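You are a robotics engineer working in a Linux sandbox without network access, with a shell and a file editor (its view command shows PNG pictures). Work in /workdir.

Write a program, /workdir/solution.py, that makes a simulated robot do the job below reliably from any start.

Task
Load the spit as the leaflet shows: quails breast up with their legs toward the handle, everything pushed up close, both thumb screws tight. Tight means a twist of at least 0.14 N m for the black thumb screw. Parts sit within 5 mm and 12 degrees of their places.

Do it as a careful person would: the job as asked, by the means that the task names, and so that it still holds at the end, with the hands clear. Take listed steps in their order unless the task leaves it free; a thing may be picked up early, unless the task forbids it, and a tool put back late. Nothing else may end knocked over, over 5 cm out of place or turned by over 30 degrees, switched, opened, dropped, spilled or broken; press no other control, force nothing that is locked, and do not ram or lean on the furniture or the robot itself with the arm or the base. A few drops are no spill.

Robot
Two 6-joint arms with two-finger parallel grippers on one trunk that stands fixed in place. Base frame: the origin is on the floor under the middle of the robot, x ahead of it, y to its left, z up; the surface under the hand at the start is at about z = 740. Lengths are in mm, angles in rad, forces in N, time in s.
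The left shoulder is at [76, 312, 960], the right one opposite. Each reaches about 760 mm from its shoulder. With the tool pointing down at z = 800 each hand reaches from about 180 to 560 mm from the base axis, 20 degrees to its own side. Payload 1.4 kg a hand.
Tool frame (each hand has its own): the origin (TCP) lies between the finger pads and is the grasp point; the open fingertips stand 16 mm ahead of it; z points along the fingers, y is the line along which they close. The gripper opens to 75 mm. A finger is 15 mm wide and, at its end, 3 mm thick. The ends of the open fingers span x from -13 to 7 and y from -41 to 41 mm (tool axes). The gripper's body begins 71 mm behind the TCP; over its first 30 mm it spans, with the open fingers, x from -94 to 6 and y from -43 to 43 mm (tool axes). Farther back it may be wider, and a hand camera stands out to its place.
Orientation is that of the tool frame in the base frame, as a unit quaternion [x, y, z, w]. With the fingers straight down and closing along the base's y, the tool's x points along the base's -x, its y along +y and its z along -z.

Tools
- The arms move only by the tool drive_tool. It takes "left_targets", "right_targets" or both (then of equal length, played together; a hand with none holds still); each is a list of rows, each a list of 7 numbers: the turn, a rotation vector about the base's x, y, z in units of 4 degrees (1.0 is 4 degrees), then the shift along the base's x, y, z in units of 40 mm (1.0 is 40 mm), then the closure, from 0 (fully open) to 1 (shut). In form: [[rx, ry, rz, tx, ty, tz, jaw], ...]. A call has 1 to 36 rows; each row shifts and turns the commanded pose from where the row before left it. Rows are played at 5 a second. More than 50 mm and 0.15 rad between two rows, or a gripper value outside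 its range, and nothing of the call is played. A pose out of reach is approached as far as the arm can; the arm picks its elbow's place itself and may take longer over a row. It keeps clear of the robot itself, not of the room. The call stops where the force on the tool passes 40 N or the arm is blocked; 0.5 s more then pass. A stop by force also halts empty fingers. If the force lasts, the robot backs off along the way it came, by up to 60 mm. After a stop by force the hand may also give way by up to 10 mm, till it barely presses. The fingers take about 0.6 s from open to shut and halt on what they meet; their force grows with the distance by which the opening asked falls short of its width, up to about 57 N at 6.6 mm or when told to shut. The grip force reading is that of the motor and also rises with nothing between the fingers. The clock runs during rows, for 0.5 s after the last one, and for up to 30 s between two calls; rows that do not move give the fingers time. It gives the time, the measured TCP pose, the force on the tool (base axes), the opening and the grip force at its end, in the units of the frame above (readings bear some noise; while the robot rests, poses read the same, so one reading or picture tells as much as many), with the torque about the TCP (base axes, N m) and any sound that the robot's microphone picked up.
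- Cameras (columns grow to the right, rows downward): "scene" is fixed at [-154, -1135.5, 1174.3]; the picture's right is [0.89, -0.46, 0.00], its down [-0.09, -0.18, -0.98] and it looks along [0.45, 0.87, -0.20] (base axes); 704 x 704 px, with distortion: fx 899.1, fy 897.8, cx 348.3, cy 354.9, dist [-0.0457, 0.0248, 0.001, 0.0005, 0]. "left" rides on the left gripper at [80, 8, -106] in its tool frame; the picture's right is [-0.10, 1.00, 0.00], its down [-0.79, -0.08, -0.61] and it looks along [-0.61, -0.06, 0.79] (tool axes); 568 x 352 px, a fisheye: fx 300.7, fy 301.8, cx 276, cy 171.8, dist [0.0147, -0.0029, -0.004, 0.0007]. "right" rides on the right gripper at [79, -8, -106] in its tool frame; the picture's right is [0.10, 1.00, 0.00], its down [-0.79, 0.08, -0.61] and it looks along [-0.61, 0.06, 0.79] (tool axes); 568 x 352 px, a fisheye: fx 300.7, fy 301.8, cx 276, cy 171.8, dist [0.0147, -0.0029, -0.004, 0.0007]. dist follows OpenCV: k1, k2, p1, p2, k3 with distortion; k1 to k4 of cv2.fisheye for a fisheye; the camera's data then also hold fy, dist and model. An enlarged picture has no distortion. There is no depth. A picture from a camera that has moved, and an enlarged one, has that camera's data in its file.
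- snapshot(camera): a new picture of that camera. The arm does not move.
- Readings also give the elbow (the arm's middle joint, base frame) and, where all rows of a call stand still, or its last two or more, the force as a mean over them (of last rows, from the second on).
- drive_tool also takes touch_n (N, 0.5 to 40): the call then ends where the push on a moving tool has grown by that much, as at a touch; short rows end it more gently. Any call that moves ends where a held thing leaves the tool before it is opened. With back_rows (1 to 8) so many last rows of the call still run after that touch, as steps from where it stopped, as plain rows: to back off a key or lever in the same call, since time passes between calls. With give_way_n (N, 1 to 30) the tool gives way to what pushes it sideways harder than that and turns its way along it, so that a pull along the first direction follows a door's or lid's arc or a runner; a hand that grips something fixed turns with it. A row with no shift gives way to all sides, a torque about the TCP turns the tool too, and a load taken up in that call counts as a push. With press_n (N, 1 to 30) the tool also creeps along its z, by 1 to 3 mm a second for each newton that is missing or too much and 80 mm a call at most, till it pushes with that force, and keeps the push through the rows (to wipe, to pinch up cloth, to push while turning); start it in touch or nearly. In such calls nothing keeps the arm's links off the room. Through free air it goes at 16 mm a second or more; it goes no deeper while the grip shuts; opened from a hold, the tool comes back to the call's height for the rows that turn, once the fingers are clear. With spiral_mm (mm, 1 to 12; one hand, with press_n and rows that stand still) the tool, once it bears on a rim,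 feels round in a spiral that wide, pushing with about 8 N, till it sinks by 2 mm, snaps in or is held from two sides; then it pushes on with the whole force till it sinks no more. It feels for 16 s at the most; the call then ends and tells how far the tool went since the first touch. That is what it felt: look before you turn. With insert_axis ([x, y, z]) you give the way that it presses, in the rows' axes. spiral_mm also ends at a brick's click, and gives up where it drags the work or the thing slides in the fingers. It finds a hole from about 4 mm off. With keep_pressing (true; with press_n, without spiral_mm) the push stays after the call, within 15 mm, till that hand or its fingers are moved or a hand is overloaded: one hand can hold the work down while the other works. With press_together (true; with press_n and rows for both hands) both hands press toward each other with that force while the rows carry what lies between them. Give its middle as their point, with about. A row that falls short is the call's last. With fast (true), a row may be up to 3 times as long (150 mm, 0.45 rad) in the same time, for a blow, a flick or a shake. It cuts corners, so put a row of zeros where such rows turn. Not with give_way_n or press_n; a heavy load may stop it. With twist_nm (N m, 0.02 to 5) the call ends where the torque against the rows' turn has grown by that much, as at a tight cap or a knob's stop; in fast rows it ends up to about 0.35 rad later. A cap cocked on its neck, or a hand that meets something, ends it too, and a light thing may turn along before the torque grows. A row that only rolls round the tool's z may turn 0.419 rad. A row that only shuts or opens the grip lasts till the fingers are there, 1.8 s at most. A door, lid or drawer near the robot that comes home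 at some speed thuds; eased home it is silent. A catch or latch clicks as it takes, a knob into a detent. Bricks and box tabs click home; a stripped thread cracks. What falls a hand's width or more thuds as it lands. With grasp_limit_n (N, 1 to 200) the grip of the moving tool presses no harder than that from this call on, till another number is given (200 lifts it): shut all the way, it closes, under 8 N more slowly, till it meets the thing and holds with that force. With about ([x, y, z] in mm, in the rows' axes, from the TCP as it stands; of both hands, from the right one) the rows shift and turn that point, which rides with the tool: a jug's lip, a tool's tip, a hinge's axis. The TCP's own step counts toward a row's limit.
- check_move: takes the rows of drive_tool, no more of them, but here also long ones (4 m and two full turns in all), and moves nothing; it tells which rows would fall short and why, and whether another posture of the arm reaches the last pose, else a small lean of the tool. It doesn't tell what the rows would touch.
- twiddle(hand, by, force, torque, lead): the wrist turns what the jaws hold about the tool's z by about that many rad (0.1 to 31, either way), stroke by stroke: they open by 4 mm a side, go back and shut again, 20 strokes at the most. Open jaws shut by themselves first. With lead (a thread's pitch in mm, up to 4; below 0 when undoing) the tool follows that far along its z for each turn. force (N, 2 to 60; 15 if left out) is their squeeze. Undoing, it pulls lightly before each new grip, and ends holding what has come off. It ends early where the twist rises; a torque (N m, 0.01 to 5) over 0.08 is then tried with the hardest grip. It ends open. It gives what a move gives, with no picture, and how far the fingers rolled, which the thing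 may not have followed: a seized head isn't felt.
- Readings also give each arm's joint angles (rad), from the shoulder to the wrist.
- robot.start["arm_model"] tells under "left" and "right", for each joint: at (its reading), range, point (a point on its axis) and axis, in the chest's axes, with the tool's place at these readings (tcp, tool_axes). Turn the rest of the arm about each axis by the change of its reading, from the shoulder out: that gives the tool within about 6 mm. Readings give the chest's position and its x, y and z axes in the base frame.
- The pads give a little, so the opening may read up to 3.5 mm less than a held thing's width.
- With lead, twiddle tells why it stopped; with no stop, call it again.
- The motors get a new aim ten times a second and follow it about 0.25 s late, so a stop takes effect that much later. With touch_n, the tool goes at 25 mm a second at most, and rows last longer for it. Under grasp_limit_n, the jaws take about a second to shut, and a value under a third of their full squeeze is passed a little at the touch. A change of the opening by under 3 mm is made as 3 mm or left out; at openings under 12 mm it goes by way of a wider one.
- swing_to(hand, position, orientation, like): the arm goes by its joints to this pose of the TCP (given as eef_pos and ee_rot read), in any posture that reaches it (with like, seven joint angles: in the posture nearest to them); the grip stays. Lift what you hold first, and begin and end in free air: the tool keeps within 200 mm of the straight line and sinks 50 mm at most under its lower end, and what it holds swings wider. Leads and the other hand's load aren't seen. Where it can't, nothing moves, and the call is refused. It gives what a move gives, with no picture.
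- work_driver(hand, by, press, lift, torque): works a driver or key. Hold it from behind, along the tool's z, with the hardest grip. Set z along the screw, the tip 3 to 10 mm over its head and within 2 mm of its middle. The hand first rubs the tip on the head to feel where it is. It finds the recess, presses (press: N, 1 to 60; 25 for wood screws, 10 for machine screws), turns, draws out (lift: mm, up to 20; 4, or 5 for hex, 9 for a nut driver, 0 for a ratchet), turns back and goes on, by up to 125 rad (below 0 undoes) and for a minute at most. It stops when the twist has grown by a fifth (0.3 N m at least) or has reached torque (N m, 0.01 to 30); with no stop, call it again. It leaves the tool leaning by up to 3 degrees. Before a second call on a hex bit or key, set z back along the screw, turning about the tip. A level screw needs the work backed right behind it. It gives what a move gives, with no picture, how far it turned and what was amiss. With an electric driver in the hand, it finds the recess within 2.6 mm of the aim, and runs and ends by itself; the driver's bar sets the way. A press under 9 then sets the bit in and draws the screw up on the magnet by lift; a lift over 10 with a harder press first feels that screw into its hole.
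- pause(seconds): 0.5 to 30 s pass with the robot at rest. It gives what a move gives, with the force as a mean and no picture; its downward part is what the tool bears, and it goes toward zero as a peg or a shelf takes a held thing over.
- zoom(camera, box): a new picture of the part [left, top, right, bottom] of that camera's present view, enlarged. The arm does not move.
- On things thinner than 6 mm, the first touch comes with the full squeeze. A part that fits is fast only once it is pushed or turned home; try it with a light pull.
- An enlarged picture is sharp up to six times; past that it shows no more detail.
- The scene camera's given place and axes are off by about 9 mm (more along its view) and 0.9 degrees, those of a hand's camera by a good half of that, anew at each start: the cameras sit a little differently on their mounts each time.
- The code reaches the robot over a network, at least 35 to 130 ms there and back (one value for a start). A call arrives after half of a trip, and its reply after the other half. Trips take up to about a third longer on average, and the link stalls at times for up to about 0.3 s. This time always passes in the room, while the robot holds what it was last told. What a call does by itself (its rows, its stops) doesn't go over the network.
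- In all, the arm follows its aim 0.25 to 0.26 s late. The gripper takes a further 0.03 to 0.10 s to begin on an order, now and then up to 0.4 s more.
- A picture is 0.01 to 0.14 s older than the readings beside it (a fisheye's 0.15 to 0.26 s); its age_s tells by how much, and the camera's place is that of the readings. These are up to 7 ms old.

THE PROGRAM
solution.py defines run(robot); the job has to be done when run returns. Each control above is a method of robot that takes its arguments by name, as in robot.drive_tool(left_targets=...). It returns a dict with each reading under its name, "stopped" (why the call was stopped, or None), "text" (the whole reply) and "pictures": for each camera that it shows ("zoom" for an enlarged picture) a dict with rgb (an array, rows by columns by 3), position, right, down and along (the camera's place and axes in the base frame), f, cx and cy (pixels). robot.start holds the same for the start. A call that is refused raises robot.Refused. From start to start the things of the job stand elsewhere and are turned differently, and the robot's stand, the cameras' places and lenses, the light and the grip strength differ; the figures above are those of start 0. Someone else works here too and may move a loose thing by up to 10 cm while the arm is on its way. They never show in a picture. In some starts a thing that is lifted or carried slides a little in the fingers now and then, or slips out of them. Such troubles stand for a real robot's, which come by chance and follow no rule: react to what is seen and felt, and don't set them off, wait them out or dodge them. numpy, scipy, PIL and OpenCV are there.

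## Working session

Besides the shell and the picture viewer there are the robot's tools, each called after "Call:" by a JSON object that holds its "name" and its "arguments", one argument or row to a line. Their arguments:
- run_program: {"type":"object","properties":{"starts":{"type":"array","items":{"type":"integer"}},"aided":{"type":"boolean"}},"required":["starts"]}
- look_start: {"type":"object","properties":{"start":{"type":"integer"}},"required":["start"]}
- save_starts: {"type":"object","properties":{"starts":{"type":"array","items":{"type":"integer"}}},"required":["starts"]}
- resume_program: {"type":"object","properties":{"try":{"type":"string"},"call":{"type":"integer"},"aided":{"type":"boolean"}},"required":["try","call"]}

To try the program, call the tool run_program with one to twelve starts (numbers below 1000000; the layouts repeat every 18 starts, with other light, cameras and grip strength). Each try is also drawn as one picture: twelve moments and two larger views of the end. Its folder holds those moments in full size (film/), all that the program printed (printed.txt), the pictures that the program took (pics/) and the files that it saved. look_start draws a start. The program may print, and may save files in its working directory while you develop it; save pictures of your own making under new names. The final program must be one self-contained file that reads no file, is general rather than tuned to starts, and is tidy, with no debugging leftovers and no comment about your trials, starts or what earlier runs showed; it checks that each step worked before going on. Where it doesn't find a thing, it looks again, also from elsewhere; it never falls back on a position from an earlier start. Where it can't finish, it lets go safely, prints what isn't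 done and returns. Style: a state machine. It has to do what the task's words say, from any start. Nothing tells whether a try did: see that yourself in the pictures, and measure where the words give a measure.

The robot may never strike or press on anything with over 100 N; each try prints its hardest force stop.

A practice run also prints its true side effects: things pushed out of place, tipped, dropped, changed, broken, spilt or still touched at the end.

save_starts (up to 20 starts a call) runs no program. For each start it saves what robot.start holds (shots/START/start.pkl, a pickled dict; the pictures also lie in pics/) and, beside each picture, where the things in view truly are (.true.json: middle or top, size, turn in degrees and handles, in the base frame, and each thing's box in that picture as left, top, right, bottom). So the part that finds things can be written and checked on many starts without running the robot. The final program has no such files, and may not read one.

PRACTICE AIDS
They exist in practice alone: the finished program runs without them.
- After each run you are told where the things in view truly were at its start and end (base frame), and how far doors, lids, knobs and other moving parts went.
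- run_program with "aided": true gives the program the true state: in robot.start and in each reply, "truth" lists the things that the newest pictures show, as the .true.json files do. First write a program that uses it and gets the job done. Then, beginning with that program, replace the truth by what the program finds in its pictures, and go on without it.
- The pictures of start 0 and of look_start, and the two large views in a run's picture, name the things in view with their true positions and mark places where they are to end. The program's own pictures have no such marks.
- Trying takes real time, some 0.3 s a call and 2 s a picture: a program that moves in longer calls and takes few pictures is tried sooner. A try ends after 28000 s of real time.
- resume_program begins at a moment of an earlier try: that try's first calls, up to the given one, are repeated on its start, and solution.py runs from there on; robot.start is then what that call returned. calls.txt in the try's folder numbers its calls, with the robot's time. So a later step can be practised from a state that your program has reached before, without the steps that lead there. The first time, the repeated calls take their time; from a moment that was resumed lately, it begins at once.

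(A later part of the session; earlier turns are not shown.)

```bash
cd /workdir && sleep 45; grep -h "== layout\|  end \|Traceback\|Error\|Trouble" m1.txt; cat src/l_screws.py; cp -r src old/src_056; cat src/[a-z]_*.py > solution.py; python -m py_compile solution.py; wc solution.py; grep -n "open(\|pickle\|import \|truth\|log(" solution.py
```

```text
== layout 0 [540. 340. 820.]
   end None 9 2 changes 5 calls 672 rows 6115 pics 133 cpu 31 routes 161 3s
== layout 5 [540. 240. 820.]


# ---------------------------------------------------------------------------
# The thumb screws
# ---------------------------------------------------------------------------
LEAD_IN, THREAD_TRAVEL, PITCH = 3.5, 4.7, 0.8
TIGHT_HEIGHT = BOSS_TOP + SCREW_REACH - LEAD_IN - THREAD_TRAVEL
TWIST, WRIST_FRICTION = 0.19, 0.045  # N m; 0.14 count as tight
AZIMUTHS = np.arange(-16, 16) * np.pi / 16


class Screwer(Loader):
    """Standing the thumb screws in the end forks' bosses and turning them tight."""

    def screw_mounts(self, world, fork):
        kind, mounts = kind_of("screw"), []
        for arm, option in itertools.product(self.arms, kind.mounts):
            if self.best_azimuth(world, arm, fork, option)[0] < 4:
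                mounts += [Mount(arm, option._replace(T=inverse(flip) @ option.T), flip) for flip in kind.alike]
        return mounts

    def best_azimuth(self, world, arm, fork, option):
        """The cost of standing a screw in the fork's boss from the best side, and that side."""
        knob, skip = apply(fork.T, (0, 0, BOSS_TOP + SCREW_REACH)), (fork, arm.held)
        low, high = ([grip_cost(world, arm, standing(knob + lift * EZ, azimuth), option, skip) for azimuth in AZIMUTHS]
                     for lift in (-LEAD_IN, 16))
        costs = np.maximum(low, high) + 2 * (arm.side * AZIMUTHS + 0.55) ** 2  # Each hand keeps to its own side.
        return costs.min(), AZIMUTHS[costs.argmin()]

    def hover(self, arm, fork, flip, slant):
        """Holds the screw over the boss, with the other hand's camera watching from the side; returns the azimuth."""
        cost, azimuth = self.best_azimuth(self.world, arm, fork, Grip(flip @ arm.grasp, arm.width, 0))
        if not np.isfinite(cost):
            raise Trouble("the screw is not held well for the boss")
        top, wish = apply(fork.T, BOSS_TOP * EZ), turn((azimuth + arm.side * slant) * EZ) @ unit(EX - 0.5 * EZ)
        self.use(arm)
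        self.go(arm, standing(top + (SCREW_REACH + 14) * EZ, azimuth) @ flip @ arm.grasp)
        world = self.world.beside(arm)
        world.travel(arm.partner, world.viewpoint(arm.partner, top, [fork, arm.held], distance=265.0, wish=wish))
        return azimuth

    def seen_miss(self, arm, fork):
        """The way from the held screw's tip to the top of the boss, if the cameras of both hands agree on it."""
        own = self.check_hold(arm, SCREW_REACH * EX)
        other = arm.partner.zoom(apply(fork.T, 30 * EZ), 110)
        screw, hand = Thing("screw", SCREW, arm.held_pose), hand_at(arm.tool, arm.width)
        self.world.screen([own, other], fork.place, 40, [fork, arm.held])
        own.screens.append(screw)
        (near, found_near), (far, found_far) = (locate_across(fork, view, 12) for view in (own, other))
        top = apply(near, BOSS_TOP * EZ)
        other.T = shifted(other.T, top - apply(far, BOSS_TOP * EZ))
        other.screens = hand + [Thing("", END_FORK, near)]
        seen, found_screw = locate_across(screw, other, 9)
        weights = [np.eye(3) - 0.98 * np.outer(*[unit(top - view.eye)] * 2) for view in (own, other)]
        misses = [top - apply(T, SCREW_REACH * EX) for T in (screw.T, seen)]
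        miss = np.linalg.solve(sum(weights), sum(map(np.dot, weights, misses)))
        if min(found_near, found_far, found_screw) > 0.36 and norm(weights[0] @ (misses[0] - miss)) < 1.1:
            return miss

    def insert(self, arm, fork, flip, slant):
        """Steers the held screw into the boss by sight; tells whether it stands in the hole."""
        azimuth, pushes = self.hover(arm, fork, flip, slant), 0
        creep = 1.2 * unit((fork.place - shoulder(arm.side)) * [1, 1, 0])  # A hand that presses down creeps outward.
        for tries_left in range(10, -1, -1):
            miss = self.seen_miss(arm, fork)
            if miss is not None and norm(miss[:2]) < 5 and miss[2] > 2.4:
                return True
            if miss is None or not tries_left:
                break
            top = apply(arm.held_pose, SCREW_REACH * EX) + miss - creep
            if miss[2] > -2 and norm(miss[:2]) < (2.2 if miss[2] > 0.8 else 1.0) and pushes < 2:
                pushes += 1
                start = shifted(arm.tool, (0.7 * miss - creep) * [1, 1, 0])
            else:
                if miss[2] > -2:
                    arm.slide(arm.tool, EZ, miss[2] + 3.5, 2.0)
                above = standing(top + (SCREW_REACH + 3) * EZ, azimuth) @ flip @ arm.grasp
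                arm.glide(above, 5)
                arm.settle(above, 0.7, 8, [EZ])
                start, pushes = arm.tool, 0
            height = apply(arm.held_pose, SCREW_REACH * EX)[2] - top[2]
            arm.slide(start, -EZ, height + LEAD_IN + 2.3, 1.5 * (1 + pushes), 3)
        arm.slide(arm.tool, EZ, 14, 2.0)
        return False

    def measure_screw(self, screw, fork):
        """Looks at a screw in its boss and returns how deep its tip is in."""
        views = self.views_of(screw, 3)
        for shifts in (grid([12, 8, 6], 1.0), grid([30, 8, 6], 1.5)):
            T, found = locate("screw", [screw.T], shifts @ self.rod.T[:3, :3].T, views, (0.01, 0.1, 0.1, 3, 3, 3))
            if found > kind_of("screw").sure:
                break
        else:
            raise Missing("the screw does not stand in its boss")
        screw.put(T)
        guess = shifted(fork.T, self.along * (self.along @ (apply(T, SCREW_REACH * EX) - fork.place)))
        self.world.screen(views, fork.place, 40, [fork])
        T, found = locate(fork.name, [guess], grid([4, 2, 2], 1.0) @ fork.T[:3, :3].T, views, (0.08, 0.02, 0.05, 3, 2, 2))
        if found > 0.3:
            fork.put(T)
        return BOSS_TOP - apply(inverse(fork.T) @ screw.T, SCREW_REACH * EX)[2]

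    def best_swing(self, screw, fork):
        """The arm, the grip and the azimuths of the longest clear stroke round the knob."""
        strokes = []
        for arm, tilt in itertools.product(self.arms, (0.15, 0.3, 0.5, 0.7, 0.9, 1.1)):
            option, run = knob_grip(tilt)._replace(spare=12), []
            for azimuth in np.r_[AZIMUTHS[::-1], AZIMUTHS[::-1] - 2 * np.pi]:
                T = standing(screw.place - 2 * EZ, azimuth)
                run = run + [azimuth] if grip_cost(self.world, arm, T, option, (screw, fork)) < 3 else []
                strokes.append((min(len(run), 15) - 4 * tilt, len(strokes), arm, option, run[-15:]))
        _, _, arm, option, run = max(strokes)
        if len(run) < 4:
            raise Trouble("no hand can turn the screw")
        return arm, option, run[0], run[-1]

    def turn_knob(self, screw, fork, undo=False):
        """Turns a screw stroke by stroke until it twice holds against the twist, or undoes it by one stroke.

        While it turns, the hand bears toward the stand, so that it does not draw the fork away from its seat."""
        arm, option, first, last = self.best_swing(screw, fork)
        first, last = (last, first) if undo else (first, last)
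        knob, middle, travel, held_up = screw.place - 1.5 * self.along, (first + last) / 2, 0.0, []

        def arc(start, end, step, bias=0.0):
            path = [arm.reach(standing(knob - bias * self.along, start + (end - start) * share) @ option.T, 0.0)
                    for share in eased(abs(end - start) / step)]
            return [q for q in path if q is not None]

        def azimuth():
            y = arm.tool[:3, 1]
            return middle + (np.arctan2(-y[0], y[1]) - middle + np.pi) % (2 * np.pi) - np.pi

        self.use(arm, option.width + option.spare)
        self.go(arm, backed(standing(knob, first) @ option.T, APPROACH))
        arm.glide(standing(knob, first) @ option.T, 8)
        for _ in range(60):
            start = standing(knob, first) @ option.T
            if arm.settle(start, 1.0, 4, [EZ]) > 3.5 and arm.settle(start, 2.0, 4, [EZ]) > 3.5:
                raise self.world.failure(start, "the fingers do not get round the knob")
            arm.set_fingers(0, grasp_limit_n=float(np.clip(30 + 10 * (travel - THREAD_TRAVEL - 1), 30, 50)))
            if abs(arm.width + 1 - option.width) > 3:
                raise Trouble("the fingers missed the screw's knob")
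            end, step = (max(last, first - 0.8), 0.05) if any(held_up[-3:]) else (last, 0.1)
            arm.follow(arc(first, end, step, 4.0) + arc(end, end, step), np.zeros(6), twist_nm=1.0 if undo else TWIST)
            held_up.append("torque grew" in (arm.stopped or "") or arm.twist > TWIST + WRIST_FRICTION)
            travel += PITCH * (first - azimuth()) / (2 * np.pi)
            knob[2] = max(screw.place[2] - travel, min(screw.place[2], fork.place[2] + TIGHT_HEIGHT))
            arm.set_fingers(option.width + option.spare)
            arm.keep_in_step()
            if sum(held_up[-4:]) == 2 or undo:
                break
            arm.follow(arc(azimuth(), first, 0.125))
        screw.put(pose(screw.T[:3, :3], np.r_[screw.place[:2], knob[2]]))
        arm.withdraw(-35 * arm.tool[:3, 2])
        return sum(held_up[-4:]) == 2
  3072  20033 162646 solution.py
2:import collections
3:import contextlib
4:import copy
5:import functools
6:import heapq
7:import itertools
9:import cv2
10:import numpy as np
11:from scipy.linalg import block_diag
12:from scipy.sparse.csgraph import dijkstra
13:from scipy.spatial.transform import Rotation
202:        smooth = cv2.GaussianBlur(np.log(self.rgb.astype(np.float32) + 25), (0, 0), blur)
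1372:    return np.log(colours + 25.0) @ np.array([[1 / 3, 1, 0], [1 / 3, -1, 1], [1 / 3, 0, -1]])
1436:        redness = np.log(sample(view.rgb, pixels) + 25.0) @ [1, 0, -1]
1609:def takes_in_the_open(arms, thing):
2746:            later = takes_in_the_open(self.arms, thing)
3058:    def lower_and_open(self):
```

Call:
{"name": "run_program", "arguments": {
  "starts": [100,101,102,103,104,105,106,107,108,109,110,111]
}}

```text
start 100: the program ran to its end; ended at 5163 s after 3166 calls; force stops 0; side effects: none; picture: runs/056_start100/film.png
truly, at the start (base frame, mm): brass spit bearing middle [330.0, 211.0, 755.0], turned 144.0 degrees; end fork middle [598.0, 135.0, 756.0], turned -168.0 degrees; raw quail middle [384.0, -134.0, 771.0], turned -88.0 degrees; double fork middle [636.0, 327.0, 751.0], turned -69.0 degrees; raw quail middle [380.0, -260.0, 771.0], turned -97.0 degrees; double fork middle [592.0, -192.0, 751.0], turned -60.0 degrees; raw quail middle [376.0, -386.0, 771.0], turned -89.0 degrees; end fork middle [437.0, 176.0, 756.0], turned 129.0 degrees; wooden spit handle middle [476.0, 68.0, 753.0], turned 89.0 degrees; black thumb screw middle [580.0, 213.0, 753.0], turned 116.0 degrees; black thumb screw middle [368.0, 100.0, 749.0], turned -112.0 degrees; thumb screw holder middle [340.0, 315.0, 749.0], turned -90.0 degrees; steel quail tray middle [380.0, -259.0, 747.0], turned -92.0 degrees
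truly, at the end (base frame, mm): end fork middle [540.0, -111.0, 814.0], turned 90.0 degrees; raw quail middle [542.0, 37.0, 824.0], turned -90.0 degrees; double fork middle [540.0, -17.0, 819.0], turned -90.0 degrees; raw quail middle [539.0, -71.0, 824.0], turned -90.0 degrees; double fork middle [541.0, 91.0, 819.0], turned -90.0 degrees; raw quail middle [539.0, 145.0, 824.0], turned -90.0 degrees; wooden spit handle middle [540.0, -190.0, 819.0], turned -89.0 degrees; black thumb screw middle [174.0, -72.0, 55.0], turned 173.0 degrees; thumb screw holder middle [340.0, 315.0, 749.0], turned -90.0 degrees; steel quail tray middle [380.0, -260.0, 747.0], turned -92.0 degrees
Trouble in state clear: the fingers did not get hold of the end fork
Trouble in state fetch: the quail does not sit in the fingers as it should
Trouble in state inspect: the end fork is not seen on the rod
Trouble in state turn_screw: the screw does not stand in its boss
Trouble in state fetch: the screw is not where it was
Trouble in state fetch: the screw is not where it was
Trouble in state turn_screw: the fingers missed the screw's knob
Trouble in state turn_screw: the fingers missed the screw's knob
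Trouble in state search: not found: screw
Trouble in state search: not found: screw
Trouble in state search: not found: screw
Trouble in state search: not found: screw
Trouble in state search: not found: screw
Trouble in state search: not found: screw
Trouble in state search: not found: screw
Trouble in state search: not found: screw
Giving up: too many tries to recover
Not done: thumb screw

start 101: the program ran to its end; ended at 3038 s after 1691 calls; force stops 0; side effects: none; picture: runs/056_start101/film.png
truly, at the start (base frame, mm): brass spit bearing middle [441.0, 413.0, 755.0], turned -8.0 degrees; end fork middle [434.0, 40.0, 756.0], turned -154.0 degrees; raw quail middle [383.0, -126.0, 771.0], turned -83.0 degrees; double fork middle [631.0, 108.0, 751.0], turned -79.0 degrees; raw quail middle [388.0, -252.0, 771.0], turned -92.0 degrees; double fork middle [552.0, 243.0, 751.0], turned -135.0 degrees; raw quail middle [395.0, -378.0, 771.0], turned -84.0 degrees; end fork middle [617.0, 490.0, 756.0], turned -10.0 degrees; wooden spit handle middle [499.0, -347.0, 753.0], turned 94.0 degrees; black thumb screw middle [408.0, 179.0, 749.0], turned 35.0 degrees; black thumb screw middle [338.0, 79.0, 753.0], turned 39.0 degrees; thumb screw holder middle [340.0, 365.0, 749.0], turned -90.0 degrees; steel quail tray middle [389.0, -251.0, 747.0], turned -87.0 degrees
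truly, at the end (base frame, mm): brass spit bearing middle [541.0, 278.0, 819.0], turned -90.0 degrees; end fork middle [539.0, 236.0, 824.0], turned -93.0 degrees; raw quail middle [539.0, 88.0, 824.0], turned -90.0 degrees; double fork middle [540.0, 34.0, 819.0], turned -90.0 degrees; raw quail middle [542.0, -20.0, 824.0], turned -90.0 degrees; double fork middle [539.0, 142.0, 819.0], turned 90.0 degrees; raw quail middle [539.0, 196.0, 824.0], turned -91.0 degrees; end fork middle [541.0, -62.0, 824.0], turned 88.0 degrees; wooden spit handle middle [540.0, -142.0, 819.0], turned -90.0 degrees; black thumb screw middle [540.0, 254.0, 852.0], turned 154.0 degrees; black thumb screw middle [540.0, -79.0, 852.0], turned -155.0 degrees; thumb screw holder middle [340.0, 365.0, 749.0], turned -90.0 degrees; steel quail tray middle [389.0, -251.0, 747.0], turned -87.0 degrees
Trouble in state mount: a straight move leaves the reach of the right arm

start 102: the program ran to its end; ended at 3488 s after 1977 calls; force stops 0; side effects: none; picture: runs/056_start102/film.png
truly, at the start (base frame, mm): brass spit bearing middle [506.0, 151.0, 755.0], turned 102.0 degrees; end fork middle [508.0, 498.0, 756.0], turned -66.0 degrees; raw quail middle [455.0, -22.0, 771.0], turned -88.0 degrees; double fork middle [519.0, 404.0, 751.0], turned 70.0 degrees; raw quail middle [450.0, -148.0, 771.0], turned -97.0 degrees; double fork middle [609.0, 7.0, 751.0], turned 75.0 degrees; raw quail middle [447.0, -274.0, 771.0], turned -89.0 degrees; end fork middle [513.0, 284.0, 756.0], turned -137.0 degrees; wooden spit handle middle [599.0, -263.0, 753.0], turned -115.0 degrees; black thumb screw middle [430.0, 486.0, 753.0], turned -51.0 degrees; black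 thumb screw middle [470.0, 108.0, 749.0], turned -64.0 degrees; thumb screw holder middle [440.0, 415.0, 749.0], turned -90.0 degrees
truly, at the end (base frame, mm): brass spit bearing middle [640.0, 328.0, 819.0], turned 90.0 degrees; end fork middle [641.0, -11.0, 824.0], turned 87.0 degrees; raw quail middle [642.0, 30.0, 824.0], turned -91.0 degrees; double fork middle [641.0, 84.0, 819.0], turned 90.0 degrees; raw quail middle [642.0, 138.0, 824.0], turned -90.0 degrees; double fork middle [640.0, 192.0, 819.0], turned -90.0 degrees; raw quail middle [639.0, 246.0, 824.0], turned -90.0 degrees; end fork middle [639.0, 287.0, 824.0], turned -92.0 degrees; wooden spit handle middle [640.0, -91.0, 819.0], turned -89.0 degrees; black thumb screw middle [640.0, -28.0, 852.0], turned -173.0 degrees; black thumb screw middle [640.0, 304.0, 852.0], turned 10.0 degrees; thumb screw holder middle [440.0, 415.0, 749.0], turned -90.0 degrees
Trouble in state clear: the fingers did not get hold of the double fork
Trouble in state fetch: the end fork is not where it was

start 103: the program ran to its end; ended at 3910 s after 2104 calls; force stops 0; side effects: none; picture: runs/056_start103/film.png
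truly, at the start (base frame, mm): brass spit bearing middle [421.0, 322.0, 755.0], turned 66.0 degrees; end fork middle [570.0, 466.0, 756.0], turned 5.0 degrees; raw quail middle [449.0, 18.0, 771.0], turned -85.0 degrees; double fork middle [471.0, 243.0, 751.0], turned -90.0 degrees; raw quail middle [450.0, -108.0, 771.0], turned -94.0 degrees; double fork middle [625.0, 145.0, 751.0], turned 59.0 degrees; raw quail middle [452.0, -234.0, 771.0], turned -86.0 degrees; end fork middle [417.0, 509.0, 756.0], turned -174.0 degrees; wooden spit handle middle [428.0, -375.0, 753.0], turned -20.0 degrees; black thumb screw middle [322.0, 503.0, 753.0], turned -58.0 degrees; black thumb screw middle [384.0, 213.0, 753.0], turned 180.0 degrees; thumb screw holder middle [390.0, 415.0, 749.0], turned -90.0 degrees; steel quail tray middle [450.0, -107.0, 747.0], turned -89.0 degrees
truly, at the end (base frame, mm): brass spit bearing middle [590.0, 328.0, 819.0], turned -90.0 degrees; end fork middle [590.0, -11.0, 824.0], turned 88.0 degrees; raw quail middle [591.0, 138.0, 824.0], turned -90.0 degrees; double fork middle [591.0, 84.0, 819.0], turned 90.0 degrees; raw quail middle [592.0, 30.0, 824.0], turned -91.0 degrees; double fork middle [590.0, 192.0, 819.0], turned 90.0 degrees; raw quail middle [589.0, 246.0, 824.0], turned -90.0 degrees; end fork middle [589.0, 287.0, 824.0], turned -93.0 degrees; wooden spit handle middle [590.0, -91.0, 819.0], turned -91.0 degrees; black thumb screw middle [590.0, -28.0, 852.0], turned 159.0 degrees; black thumb screw middle [590.0, 304.0, 852.0], turned -144.0 degrees; thumb screw holder middle [390.0, 415.0, 749.0], turned -90.0 degrees
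Trouble in state inspect: the bearing is not seen on the rod
Trouble in state mount: the double fork has slipped out of the right hand
Trouble in state mount: the double fork does not go onto the rod
Trouble in state fetch: the double fork is not where it was
Trouble in state turn_screw: the screw does not stand in its boss

start 104: the program ran to its end; ended at 3521 s after 1854 calls; force stops 0; side effects: none; picture: runs/056_start104/film.png
truly, at the start (base frame, mm): brass spit bearing middle [490.0, 141.0, 755.0], turned 12.0 degrees; end fork middle [505.0, 480.0, 756.0], turned 143.0 degrees; raw quail middle [418.0, -193.0, 771.0], turned -68.0 degrees; double fork middle [400.0, 87.0, 751.0], turned -53.0 degrees; raw quail middle [455.0, -313.0, 771.0], turned -77.0 degrees; double fork middle [635.0, 104.0, 751.0], turned -159.0 degrees; raw quail middle [494.0, -433.0, 771.0], turned -69.0 degrees; end fork middle [623.0, 27.0, 756.0], turned 118.0 degrees; wooden spit handle middle [696.0, -381.0, 753.0], turned 57.0 degrees; black thumb screw middle [384.0, 417.0, 753.0], turned -171.0 degrees; black thumb screw middle [498.0, 193.0, 753.0], turned 154.0 degrees; thumb screw holder middle [390.0, 315.0, 749.0], turned -90.0 degrees; steel quail tray middle [455.0, -312.0, 747.0], turned -72.0 degrees
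truly, at the end (base frame, mm): brass spit bearing middle [590.0, 228.0, 819.0], turned 90.0 degrees; end fork middle [591.0, -113.0, 824.0], turned 87.0 degrees; raw quail middle [589.0, 145.0, 824.0], turned -89.0 degrees; double fork middle [589.0, 91.0, 819.0], turned -90.0 degrees; raw quail middle [590.0, 37.0, 824.0], turned -90.0 degrees; double fork middle [589.0, -17.0, 819.0], turned 90.0 degrees; raw quail middle [592.0, -71.0, 824.0], turned -89.0 degrees; end fork middle [589.0, 186.0, 824.0], turned -93.0 degrees; wooden spit handle middle [590.0, -192.0, 819.0], turned -90.0 degrees; black thumb screw middle [590.0, 204.0, 852.0], turned 137.0 degrees; black thumb screw middle [590.0, -130.0, 852.0], turned 130.0 degrees; thumb screw holder middle [390.0, 315.0, 749.0], turned -90.0 degrees; steel quail tray middle [455.0, -312.0, 747.0], turned -72.0 degrees
Trouble in state clear: the fingers do not get over the end fork

start 105: the program ran to its end; ended at 2775 s after 1524 calls; force stops 0; side effects: none; picture: runs/056_start105/film.png
truly, at the start (base frame, mm): brass spit bearing middle [277.0, 310.0, 755.0], turned -146.0 degrees; end fork middle [563.0, 69.0, 756.0], turned -96.0 degrees; raw quail middle [298.0, -24.0, 771.0], turned -87.0 degrees; double fork middle [390.0, 478.0, 751.0], turned -6.0 degrees; raw quail middle [294.0, -150.0, 771.0], turned -96.0 degrees; double fork middle [383.0, 268.0, 751.0], turned -175.0 degrees; raw quail middle [292.0, -276.0, 771.0], turned -88.0 degrees; end fork middle [464.0, 106.0, 756.0], turned -34.0 degrees; wooden spit handle middle [481.0, -214.0, 753.0], turned -20.0 degrees; black thumb screw middle [321.0, 362.0, 753.0], turned -6.0 degrees; black thumb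 screw middle [580.0, 185.0, 753.0], turned -88.0 degrees; steel quail tray middle [295.0, -149.0, 747.0], turned -91.0 degrees; thumb screw holder middle [290.0, 415.0, 749.0], turned -90.0 degrees
truly, at the end (base frame, mm): brass spit bearing middle [491.0, 328.0, 819.0], turned -90.0 degrees; end fork middle [491.0, -11.0, 824.0], turned 86.0 degrees; raw quail middle [491.0, 138.0, 824.0], turned -90.0 degrees; double fork middle [491.0, 84.0, 819.0], turned -90.0 degrees; raw quail middle [491.0, 30.0, 824.0], turned -89.0 degrees; double fork middle [489.0, 192.0, 819.0], turned 90.0 degrees; raw quail middle [489.0, 246.0, 824.0], turned -90.0 degrees; end fork middle [489.0, 287.0, 824.0], turned -93.0 degrees; wooden spit handle middle [490.0, -91.0, 819.0], turned -91.0 degrees; black thumb screw middle [490.0, -29.0, 852.0], turned 44.0 degrees; black thumb screw middle [490.0, 304.0, 852.0], turned 129.0 degrees; thumb screw holder middle [290.0, 415.0, 749.0], turned -91.0 degrees
Trouble in state fetch: the double fork has slipped out of the right hand

start 106: the program ran to its end; ended at 3002 s after 1669 calls; force stops 1, the hardest at 40 N; side effects: none; picture: runs/056_start106/film.png
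truly, at the start (base frame, mm): brass spit bearing middle [425.0, 405.0, 755.0], turned 41.0 degrees; end fork middle [335.0, 478.0, 756.0], turned 148.0 degrees; raw quail middle [461.0, -32.0, 771.0], turned -86.0 degrees; double fork middle [581.0, 174.0, 751.0], turned 112.0 degrees; raw quail middle [460.0, -158.0, 771.0], turned -95.0 degrees; double fork middle [585.0, -15.0, 751.0], turned 107.0 degrees; raw quail middle [460.0, -284.0, 771.0], turned -87.0 degrees; end fork middle [470.0, 462.0, 756.0], turned 164.0 degrees; wooden spit handle middle [553.0, -439.0, 753.0], turned 81.0 degrees; black thumb screw middle [516.0, 394.0, 762.0], turned 68.0 degrees; black thumb screw middle [419.0, 152.0, 753.0], turned 85.0 degrees; thumb screw holder middle [340.0, 365.0, 749.0], turned -90.0 degrees; steel quail tray middle [460.0, -157.0, 747.0], turned -90.0 degrees
truly, at the end (base frame, mm): brass spit bearing middle [541.0, 278.0, 819.0], turned 90.0 degrees; end fork middle [539.0, 237.0, 824.0], turned -93.0 degrees; raw quail middle [542.0, -20.0, 824.0], turned -90.0 degrees; double fork middle [540.0, 142.0, 819.0], turned 91.0 degrees; raw quail middle [542.0, 88.0, 825.0], turned -89.0 degrees; double fork middle [540.0, 34.0, 819.0], turned 90.0 degrees; raw quail middle [539.0, 196.0, 824.0], turned -91.0 degrees; end fork middle [540.0, -61.0, 824.0], turned 90.0 degrees; wooden spit handle middle [540.0, -140.0, 819.0], turned -90.0 degrees; black thumb screw middle [540.0, -78.0, 852.0], turned 108.0 degrees; black thumb screw middle [540.0, 254.0, 852.0], turned 99.0 degrees; thumb screw holder middle [340.0, 365.0, 749.0], turned -90.0 degrees
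Trouble in state advance: the quail has slipped out of the left hand
Trouble in state fetch: the fingers do not get round the screw

start 107: the program ran to its end; ended at 3469 s after 1961 calls; force stops 0; side effects: none; picture: runs/056_start107/film.png
truly, at the start (base frame, mm): brass spit bearing middle [509.0, 253.0, 755.0], turned -152.0 degrees; end fork middle [592.0, 327.0, 756.0], turned 14.0 degrees; raw quail middle [426.0, -194.0, 771.0], turned -80.0 degrees; double fork middle [673.0, 79.0, 751.0], turned 180.0 degrees; raw quail middle [438.0, -319.0, 771.0], turned -89.0 degrees; double fork middle [428.0, 58.0, 751.0], turned 31.0 degrees; raw quail middle [452.0, -444.0, 771.0], turned -81.0 degrees; end fork middle [619.0, -15.0, 756.0], turned -43.0 degrees; wooden spit handle middle [634.0, -146.0, 753.0], turned 101.0 degrees; black thumb screw middle [421.0, 379.0, 753.0], turned 164.0 degrees; black thumb screw middle [404.0, 270.0, 769.0], turned 130.0 degrees; steel quail tray middle [438.0, -318.0, 747.0], turned -84.0 degrees; thumb screw holder middle [407.0, 242.0, 749.0], turned -83.0 degrees
truly, at the end (base frame, mm): brass spit bearing middle [591.0, 178.0, 819.0], turned 90.0 degrees; end fork middle [591.0, -163.0, 824.0], turned 88.0 degrees; raw quail middle [589.0, 96.0, 824.0], turned -90.0 degrees; double fork middle [589.0, 42.0, 819.0], turned 90.0 degrees; raw quail middle [591.0, -12.0, 824.0], turned -90.0 degrees; double fork middle [591.0, -66.0, 819.0], turned -90.0 degrees; raw quail middle [591.0, -120.0, 824.0], turned -89.0 degrees; end fork middle [589.0, 136.0, 824.0], turned -92.0 degrees; wooden spit handle middle [590.0, -242.0, 819.0], turned -91.0 degrees; black thumb screw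 middle [590.0, -180.0, 852.0], turned 162.0 degrees; black thumb screw middle [590.0, 154.0, 852.0], turned 125.0 degrees; steel quail tray middle [438.0, -318.0, 747.0], turned -84.0 degrees; thumb screw holder middle [407.0, 242.0, 749.0], turned -83.0 degrees
Trouble in state inspect: the bearing is not seen on the rod
Trouble in state mount: the quail does not sit in the fingers as it should
Trouble in state set_screw: the screw is not held well for the boss

start 108: the program ran to its end; ended at 2731 s after 1484 calls; force stops 0; side effects: none; picture: runs/056_start108/film.png
truly, at the start (base frame, mm): brass spit bearing middle [511.0, 169.0, 755.0], turned 16.0 degrees; end fork middle [451.0, 513.0, 756.0], turned 167.0 degrees; raw quail middle [371.0, 22.0, 771.0], turned -87.0 degrees; double fork middle [498.0, 107.0, 751.0], turned -167.0 degrees; raw quail middle [367.0, -104.0, 771.0], turned -96.0 degrees; double fork middle [611.0, 239.0, 751.0], turned 86.0 degrees; raw quail middle [365.0, -230.0, 771.0], turned -88.0 degrees; end fork middle [319.0, 260.0, 756.0], turned 17.0 degrees; wooden spit handle middle [510.0, -325.0, 753.0], turned 177.0 degrees; black thumb screw middle [380.0, 168.0, 753.0], turned 109.0 degrees; black thumb screw middle [410.0, 574.0, 753.0], turned 107.0 degrees; thumb screw holder middle [340.0, 415.0, 749.0], turned -90.0 degrees; steel quail tray middle [367.0, -103.0, 747.0], turned -91.0 degrees
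truly, at the end (base frame, mm): brass spit bearing middle [540.0, 328.0, 819.0], turned 90.0 degrees; end fork middle [541.0, -13.0, 824.0], turned 86.0 degrees; raw quail middle [539.0, 138.0, 824.0], turned -90.0 degrees; double fork middle [540.0, 192.0, 819.0], turned -90.0 degrees; raw quail middle [539.0, 246.0, 824.0], turned -90.0 degrees; double fork middle [540.0, 84.0, 819.0], turned 90.0 degrees; raw quail middle [542.0, 30.0, 824.0], turned -90.0 degrees; end fork middle [539.0, 287.0, 824.0], turned -93.0 degrees; wooden spit handle middle [539.0, -92.0, 819.0], turned -91.0 degrees; black thumb screw middle [540.0, -30.0, 852.0], turned 62.0 degrees; black thumb screw middle [540.0, 304.0, 852.0], turned 116.0 degrees; thumb screw holder middle [340.0, 415.0, 749.0], turned -90.0 degrees

start 109: the program ran to its end; ended at 2859 s after 1637 calls; force stops 0; side effects: none; picture: runs/056_start109/film.png
truly, at the start (base frame, mm): brass spit bearing middle [350.0, 442.0, 755.0], turned 164.0 degrees; end fork middle [316.0, 356.0, 756.0], turned 84.0 degrees; raw quail middle [355.0, -137.0, 771.0], turned -89.0 degrees; double fork middle [453.0, 172.0, 751.0], turned -38.0 degrees; raw quail middle [347.0, -263.0, 771.0], turned -98.0 degrees; double fork middle [385.0, 35.0, 751.0], turned 143.0 degrees; raw quail middle [340.0, -388.0, 771.0], turned -90.0 degrees; end fork middle [412.0, 361.0, 756.0], turned 145.0 degrees; wooden spit handle middle [591.0, -343.0, 753.0], turned 131.0 degrees; black thumb screw middle [276.0, 205.0, 757.0], turned -157.0 degrees; black thumb screw middle [255.0, -1.0, 749.0], turned -138.0 degrees; steel quail tray middle [347.0, -262.0, 747.0], turned -93.0 degrees; thumb screw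 holder middle [312.0, 189.0, 749.0], turned -98.0 degrees
truly, at the end (base frame, mm): brass spit bearing middle [491.0, 228.0, 819.0], turned 90.0 degrees; end fork middle [491.0, -111.0, 824.0], turned 86.0 degrees; raw quail middle [489.0, 38.0, 824.0], turned -90.0 degrees; double fork middle [491.0, -16.0, 819.0], turned -89.0 degrees; raw quail middle [492.0, -70.0, 824.0], turned -89.0 degrees; double fork middle [490.0, 92.0, 819.0], turned 90.0 degrees; raw quail middle [489.0, 146.0, 824.0], turned -92.0 degrees; end fork middle [489.0, 187.0, 824.0], turned -92.0 degrees; wooden spit handle middle [489.0, -191.0, 819.0], turned -91.0 degrees; black thumb screw middle [490.0, -128.0, 852.0], turned -164.0 degrees; black thumb screw middle [490.0, 204.0, 852.0], turned -163.0 degrees; steel quail tray middle [347.0, -262.0, 747.0], turned -93.0 degrees; thumb screw holder middle [312.0, 189.0, 749.0], turned -98.0 degrees
Trouble in state inspect: the bearing is not seen on the rod
Trouble in state fetch: the quail is not where it was

start 110: the program ran to its end; ended at 3343 s after 1974 calls; force stops 0; side effects: none; picture: runs/056_start110/film.png
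truly, at the start (base frame, mm): brass spit bearing middle [452.0, 380.0, 755.0], turned 149.0 degrees; end fork middle [557.0, 70.0, 756.0], turned -85.0 degrees; raw quail middle [389.0, -39.0, 771.0], turned -85.0 degrees; double fork middle [542.0, 157.0, 751.0], turned 26.0 degrees; raw quail middle [390.0, -165.0, 771.0], turned -94.0 degrees; double fork middle [525.0, -54.0, 751.0], turned -31.0 degrees; raw quail middle [392.0, -291.0, 771.0], turned -86.0 degrees; end fork middle [693.0, 451.0, 756.0], turned 79.0 degrees; wooden spit handle middle [592.0, -299.0, 753.0], turned -84.0 degrees; black thumb screw middle [358.0, 119.0, 753.0], turned 114.0 degrees; black thumb screw middle [491.0, 222.0, 749.0], turned -22.0 degrees; thumb screw holder middle [390.0, 365.0, 749.0], turned -90.0 degrees; steel quail tray middle [390.0, -164.0, 747.0], turned -89.0 degrees
truly, at the end (base frame, mm): brass spit bearing middle [590.0, 278.0, 819.0], turned -91.0 degrees; end fork middle [589.0, 237.0, 824.0], turned -93.0 degrees; raw quail middle [592.0, -20.0, 824.0], turned -90.0 degrees; double fork middle [590.0, 34.0, 819.0], turned -90.0 degrees; raw quail middle [592.0, 88.0, 824.0], turned -90.0 degrees; double fork middle [589.0, 142.0, 819.0], turned -90.0 degrees; raw quail middle [589.0, 196.0, 824.0], turned -90.0 degrees; end fork middle [590.0, -61.0, 824.0], turned 90.0 degrees; wooden spit handle middle [590.0, -140.0, 819.0], turned -90.0 degrees; black thumb screw middle [590.0, 254.0, 852.0], turned 146.0 degrees; black thumb screw middle [590.0, -78.0, 852.0], turned -102.0 degrees; thumb screw holder middle [390.0, 365.0, 749.0], turned -90.0 degrees
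Trouble in state mount: the quail has slipped out of the right hand

start 111: the program ran to its end; ended at 2746 s after 1464 calls; force stops 0; side effects: none; picture: runs/056_start111/film.png
truly, at the start (base frame, mm): brass spit bearing middle [445.0, 154.0, 755.0], turned 109.0 degrees; end fork middle [468.0, 7.0, 756.0], turned -106.0 degrees; raw quail middle [370.0, -136.0, 771.0], turned -90.0 degrees; double fork middle [380.0, 59.0, 751.0], turned 134.0 degrees; raw quail middle [361.0, -262.0, 771.0], turned -99.0 degrees; double fork middle [638.0, 38.0, 751.0], turned -69.0 degrees; raw quail middle [353.0, -387.0, 771.0], turned -91.0 degrees; end fork middle [576.0, 204.0, 756.0], turned 67.0 degrees; wooden spit handle middle [637.0, -360.0, 753.0], turned 170.0 degrees; black thumb screw middle [617.0, 354.0, 753.0], turned -176.0 degrees; black thumb screw middle [499.0, 168.0, 753.0], turned 163.0 degrees; thumb screw holder middle [340.0, 315.0, 749.0], turned -90.0 degrees; steel quail tray middle [361.0, -261.0, 747.0], turned -94.0 degrees
truly, at the end (base frame, mm): brass spit bearing middle [540.0, 228.0, 819.0], turned 90.0 degrees; end fork middle [541.0, -111.0, 824.0], turned 87.0 degrees; raw quail middle [541.0, -70.0, 824.0], turned -90.0 degrees; double fork middle [539.0, 92.0, 819.0], turned 90.0 degrees; raw quail middle [538.0, 38.0, 824.0], turned -90.0 degrees; double fork middle [540.0, -16.0, 819.0], turned -90.0 degrees; raw quail middle [539.0, 146.0, 824.0], turned -90.0 degrees; end fork middle [539.0, 187.0, 824.0], turned -93.0 degrees; wooden spit handle middle [540.0, -191.0, 819.0], turned -91.0 degrees; black thumb screw middle [540.0, 204.0, 852.0], turned 39.0 degrees; black thumb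 screw middle [540.0, -128.0, 852.0], turned 100.0 degrees; thumb screw holder middle [340.0, 315.0, 749.0], turned -90.0 degrees; steel quail tray middle [362.0, -261.0, 747.0], turned -94.0 degrees
Trouble in state mount: the quail has slipped out of the right hand
Trouble in state fetch: the end fork has slipped out of the right hand
Trouble in state fetch: the screw has slipped out of the left hand
```

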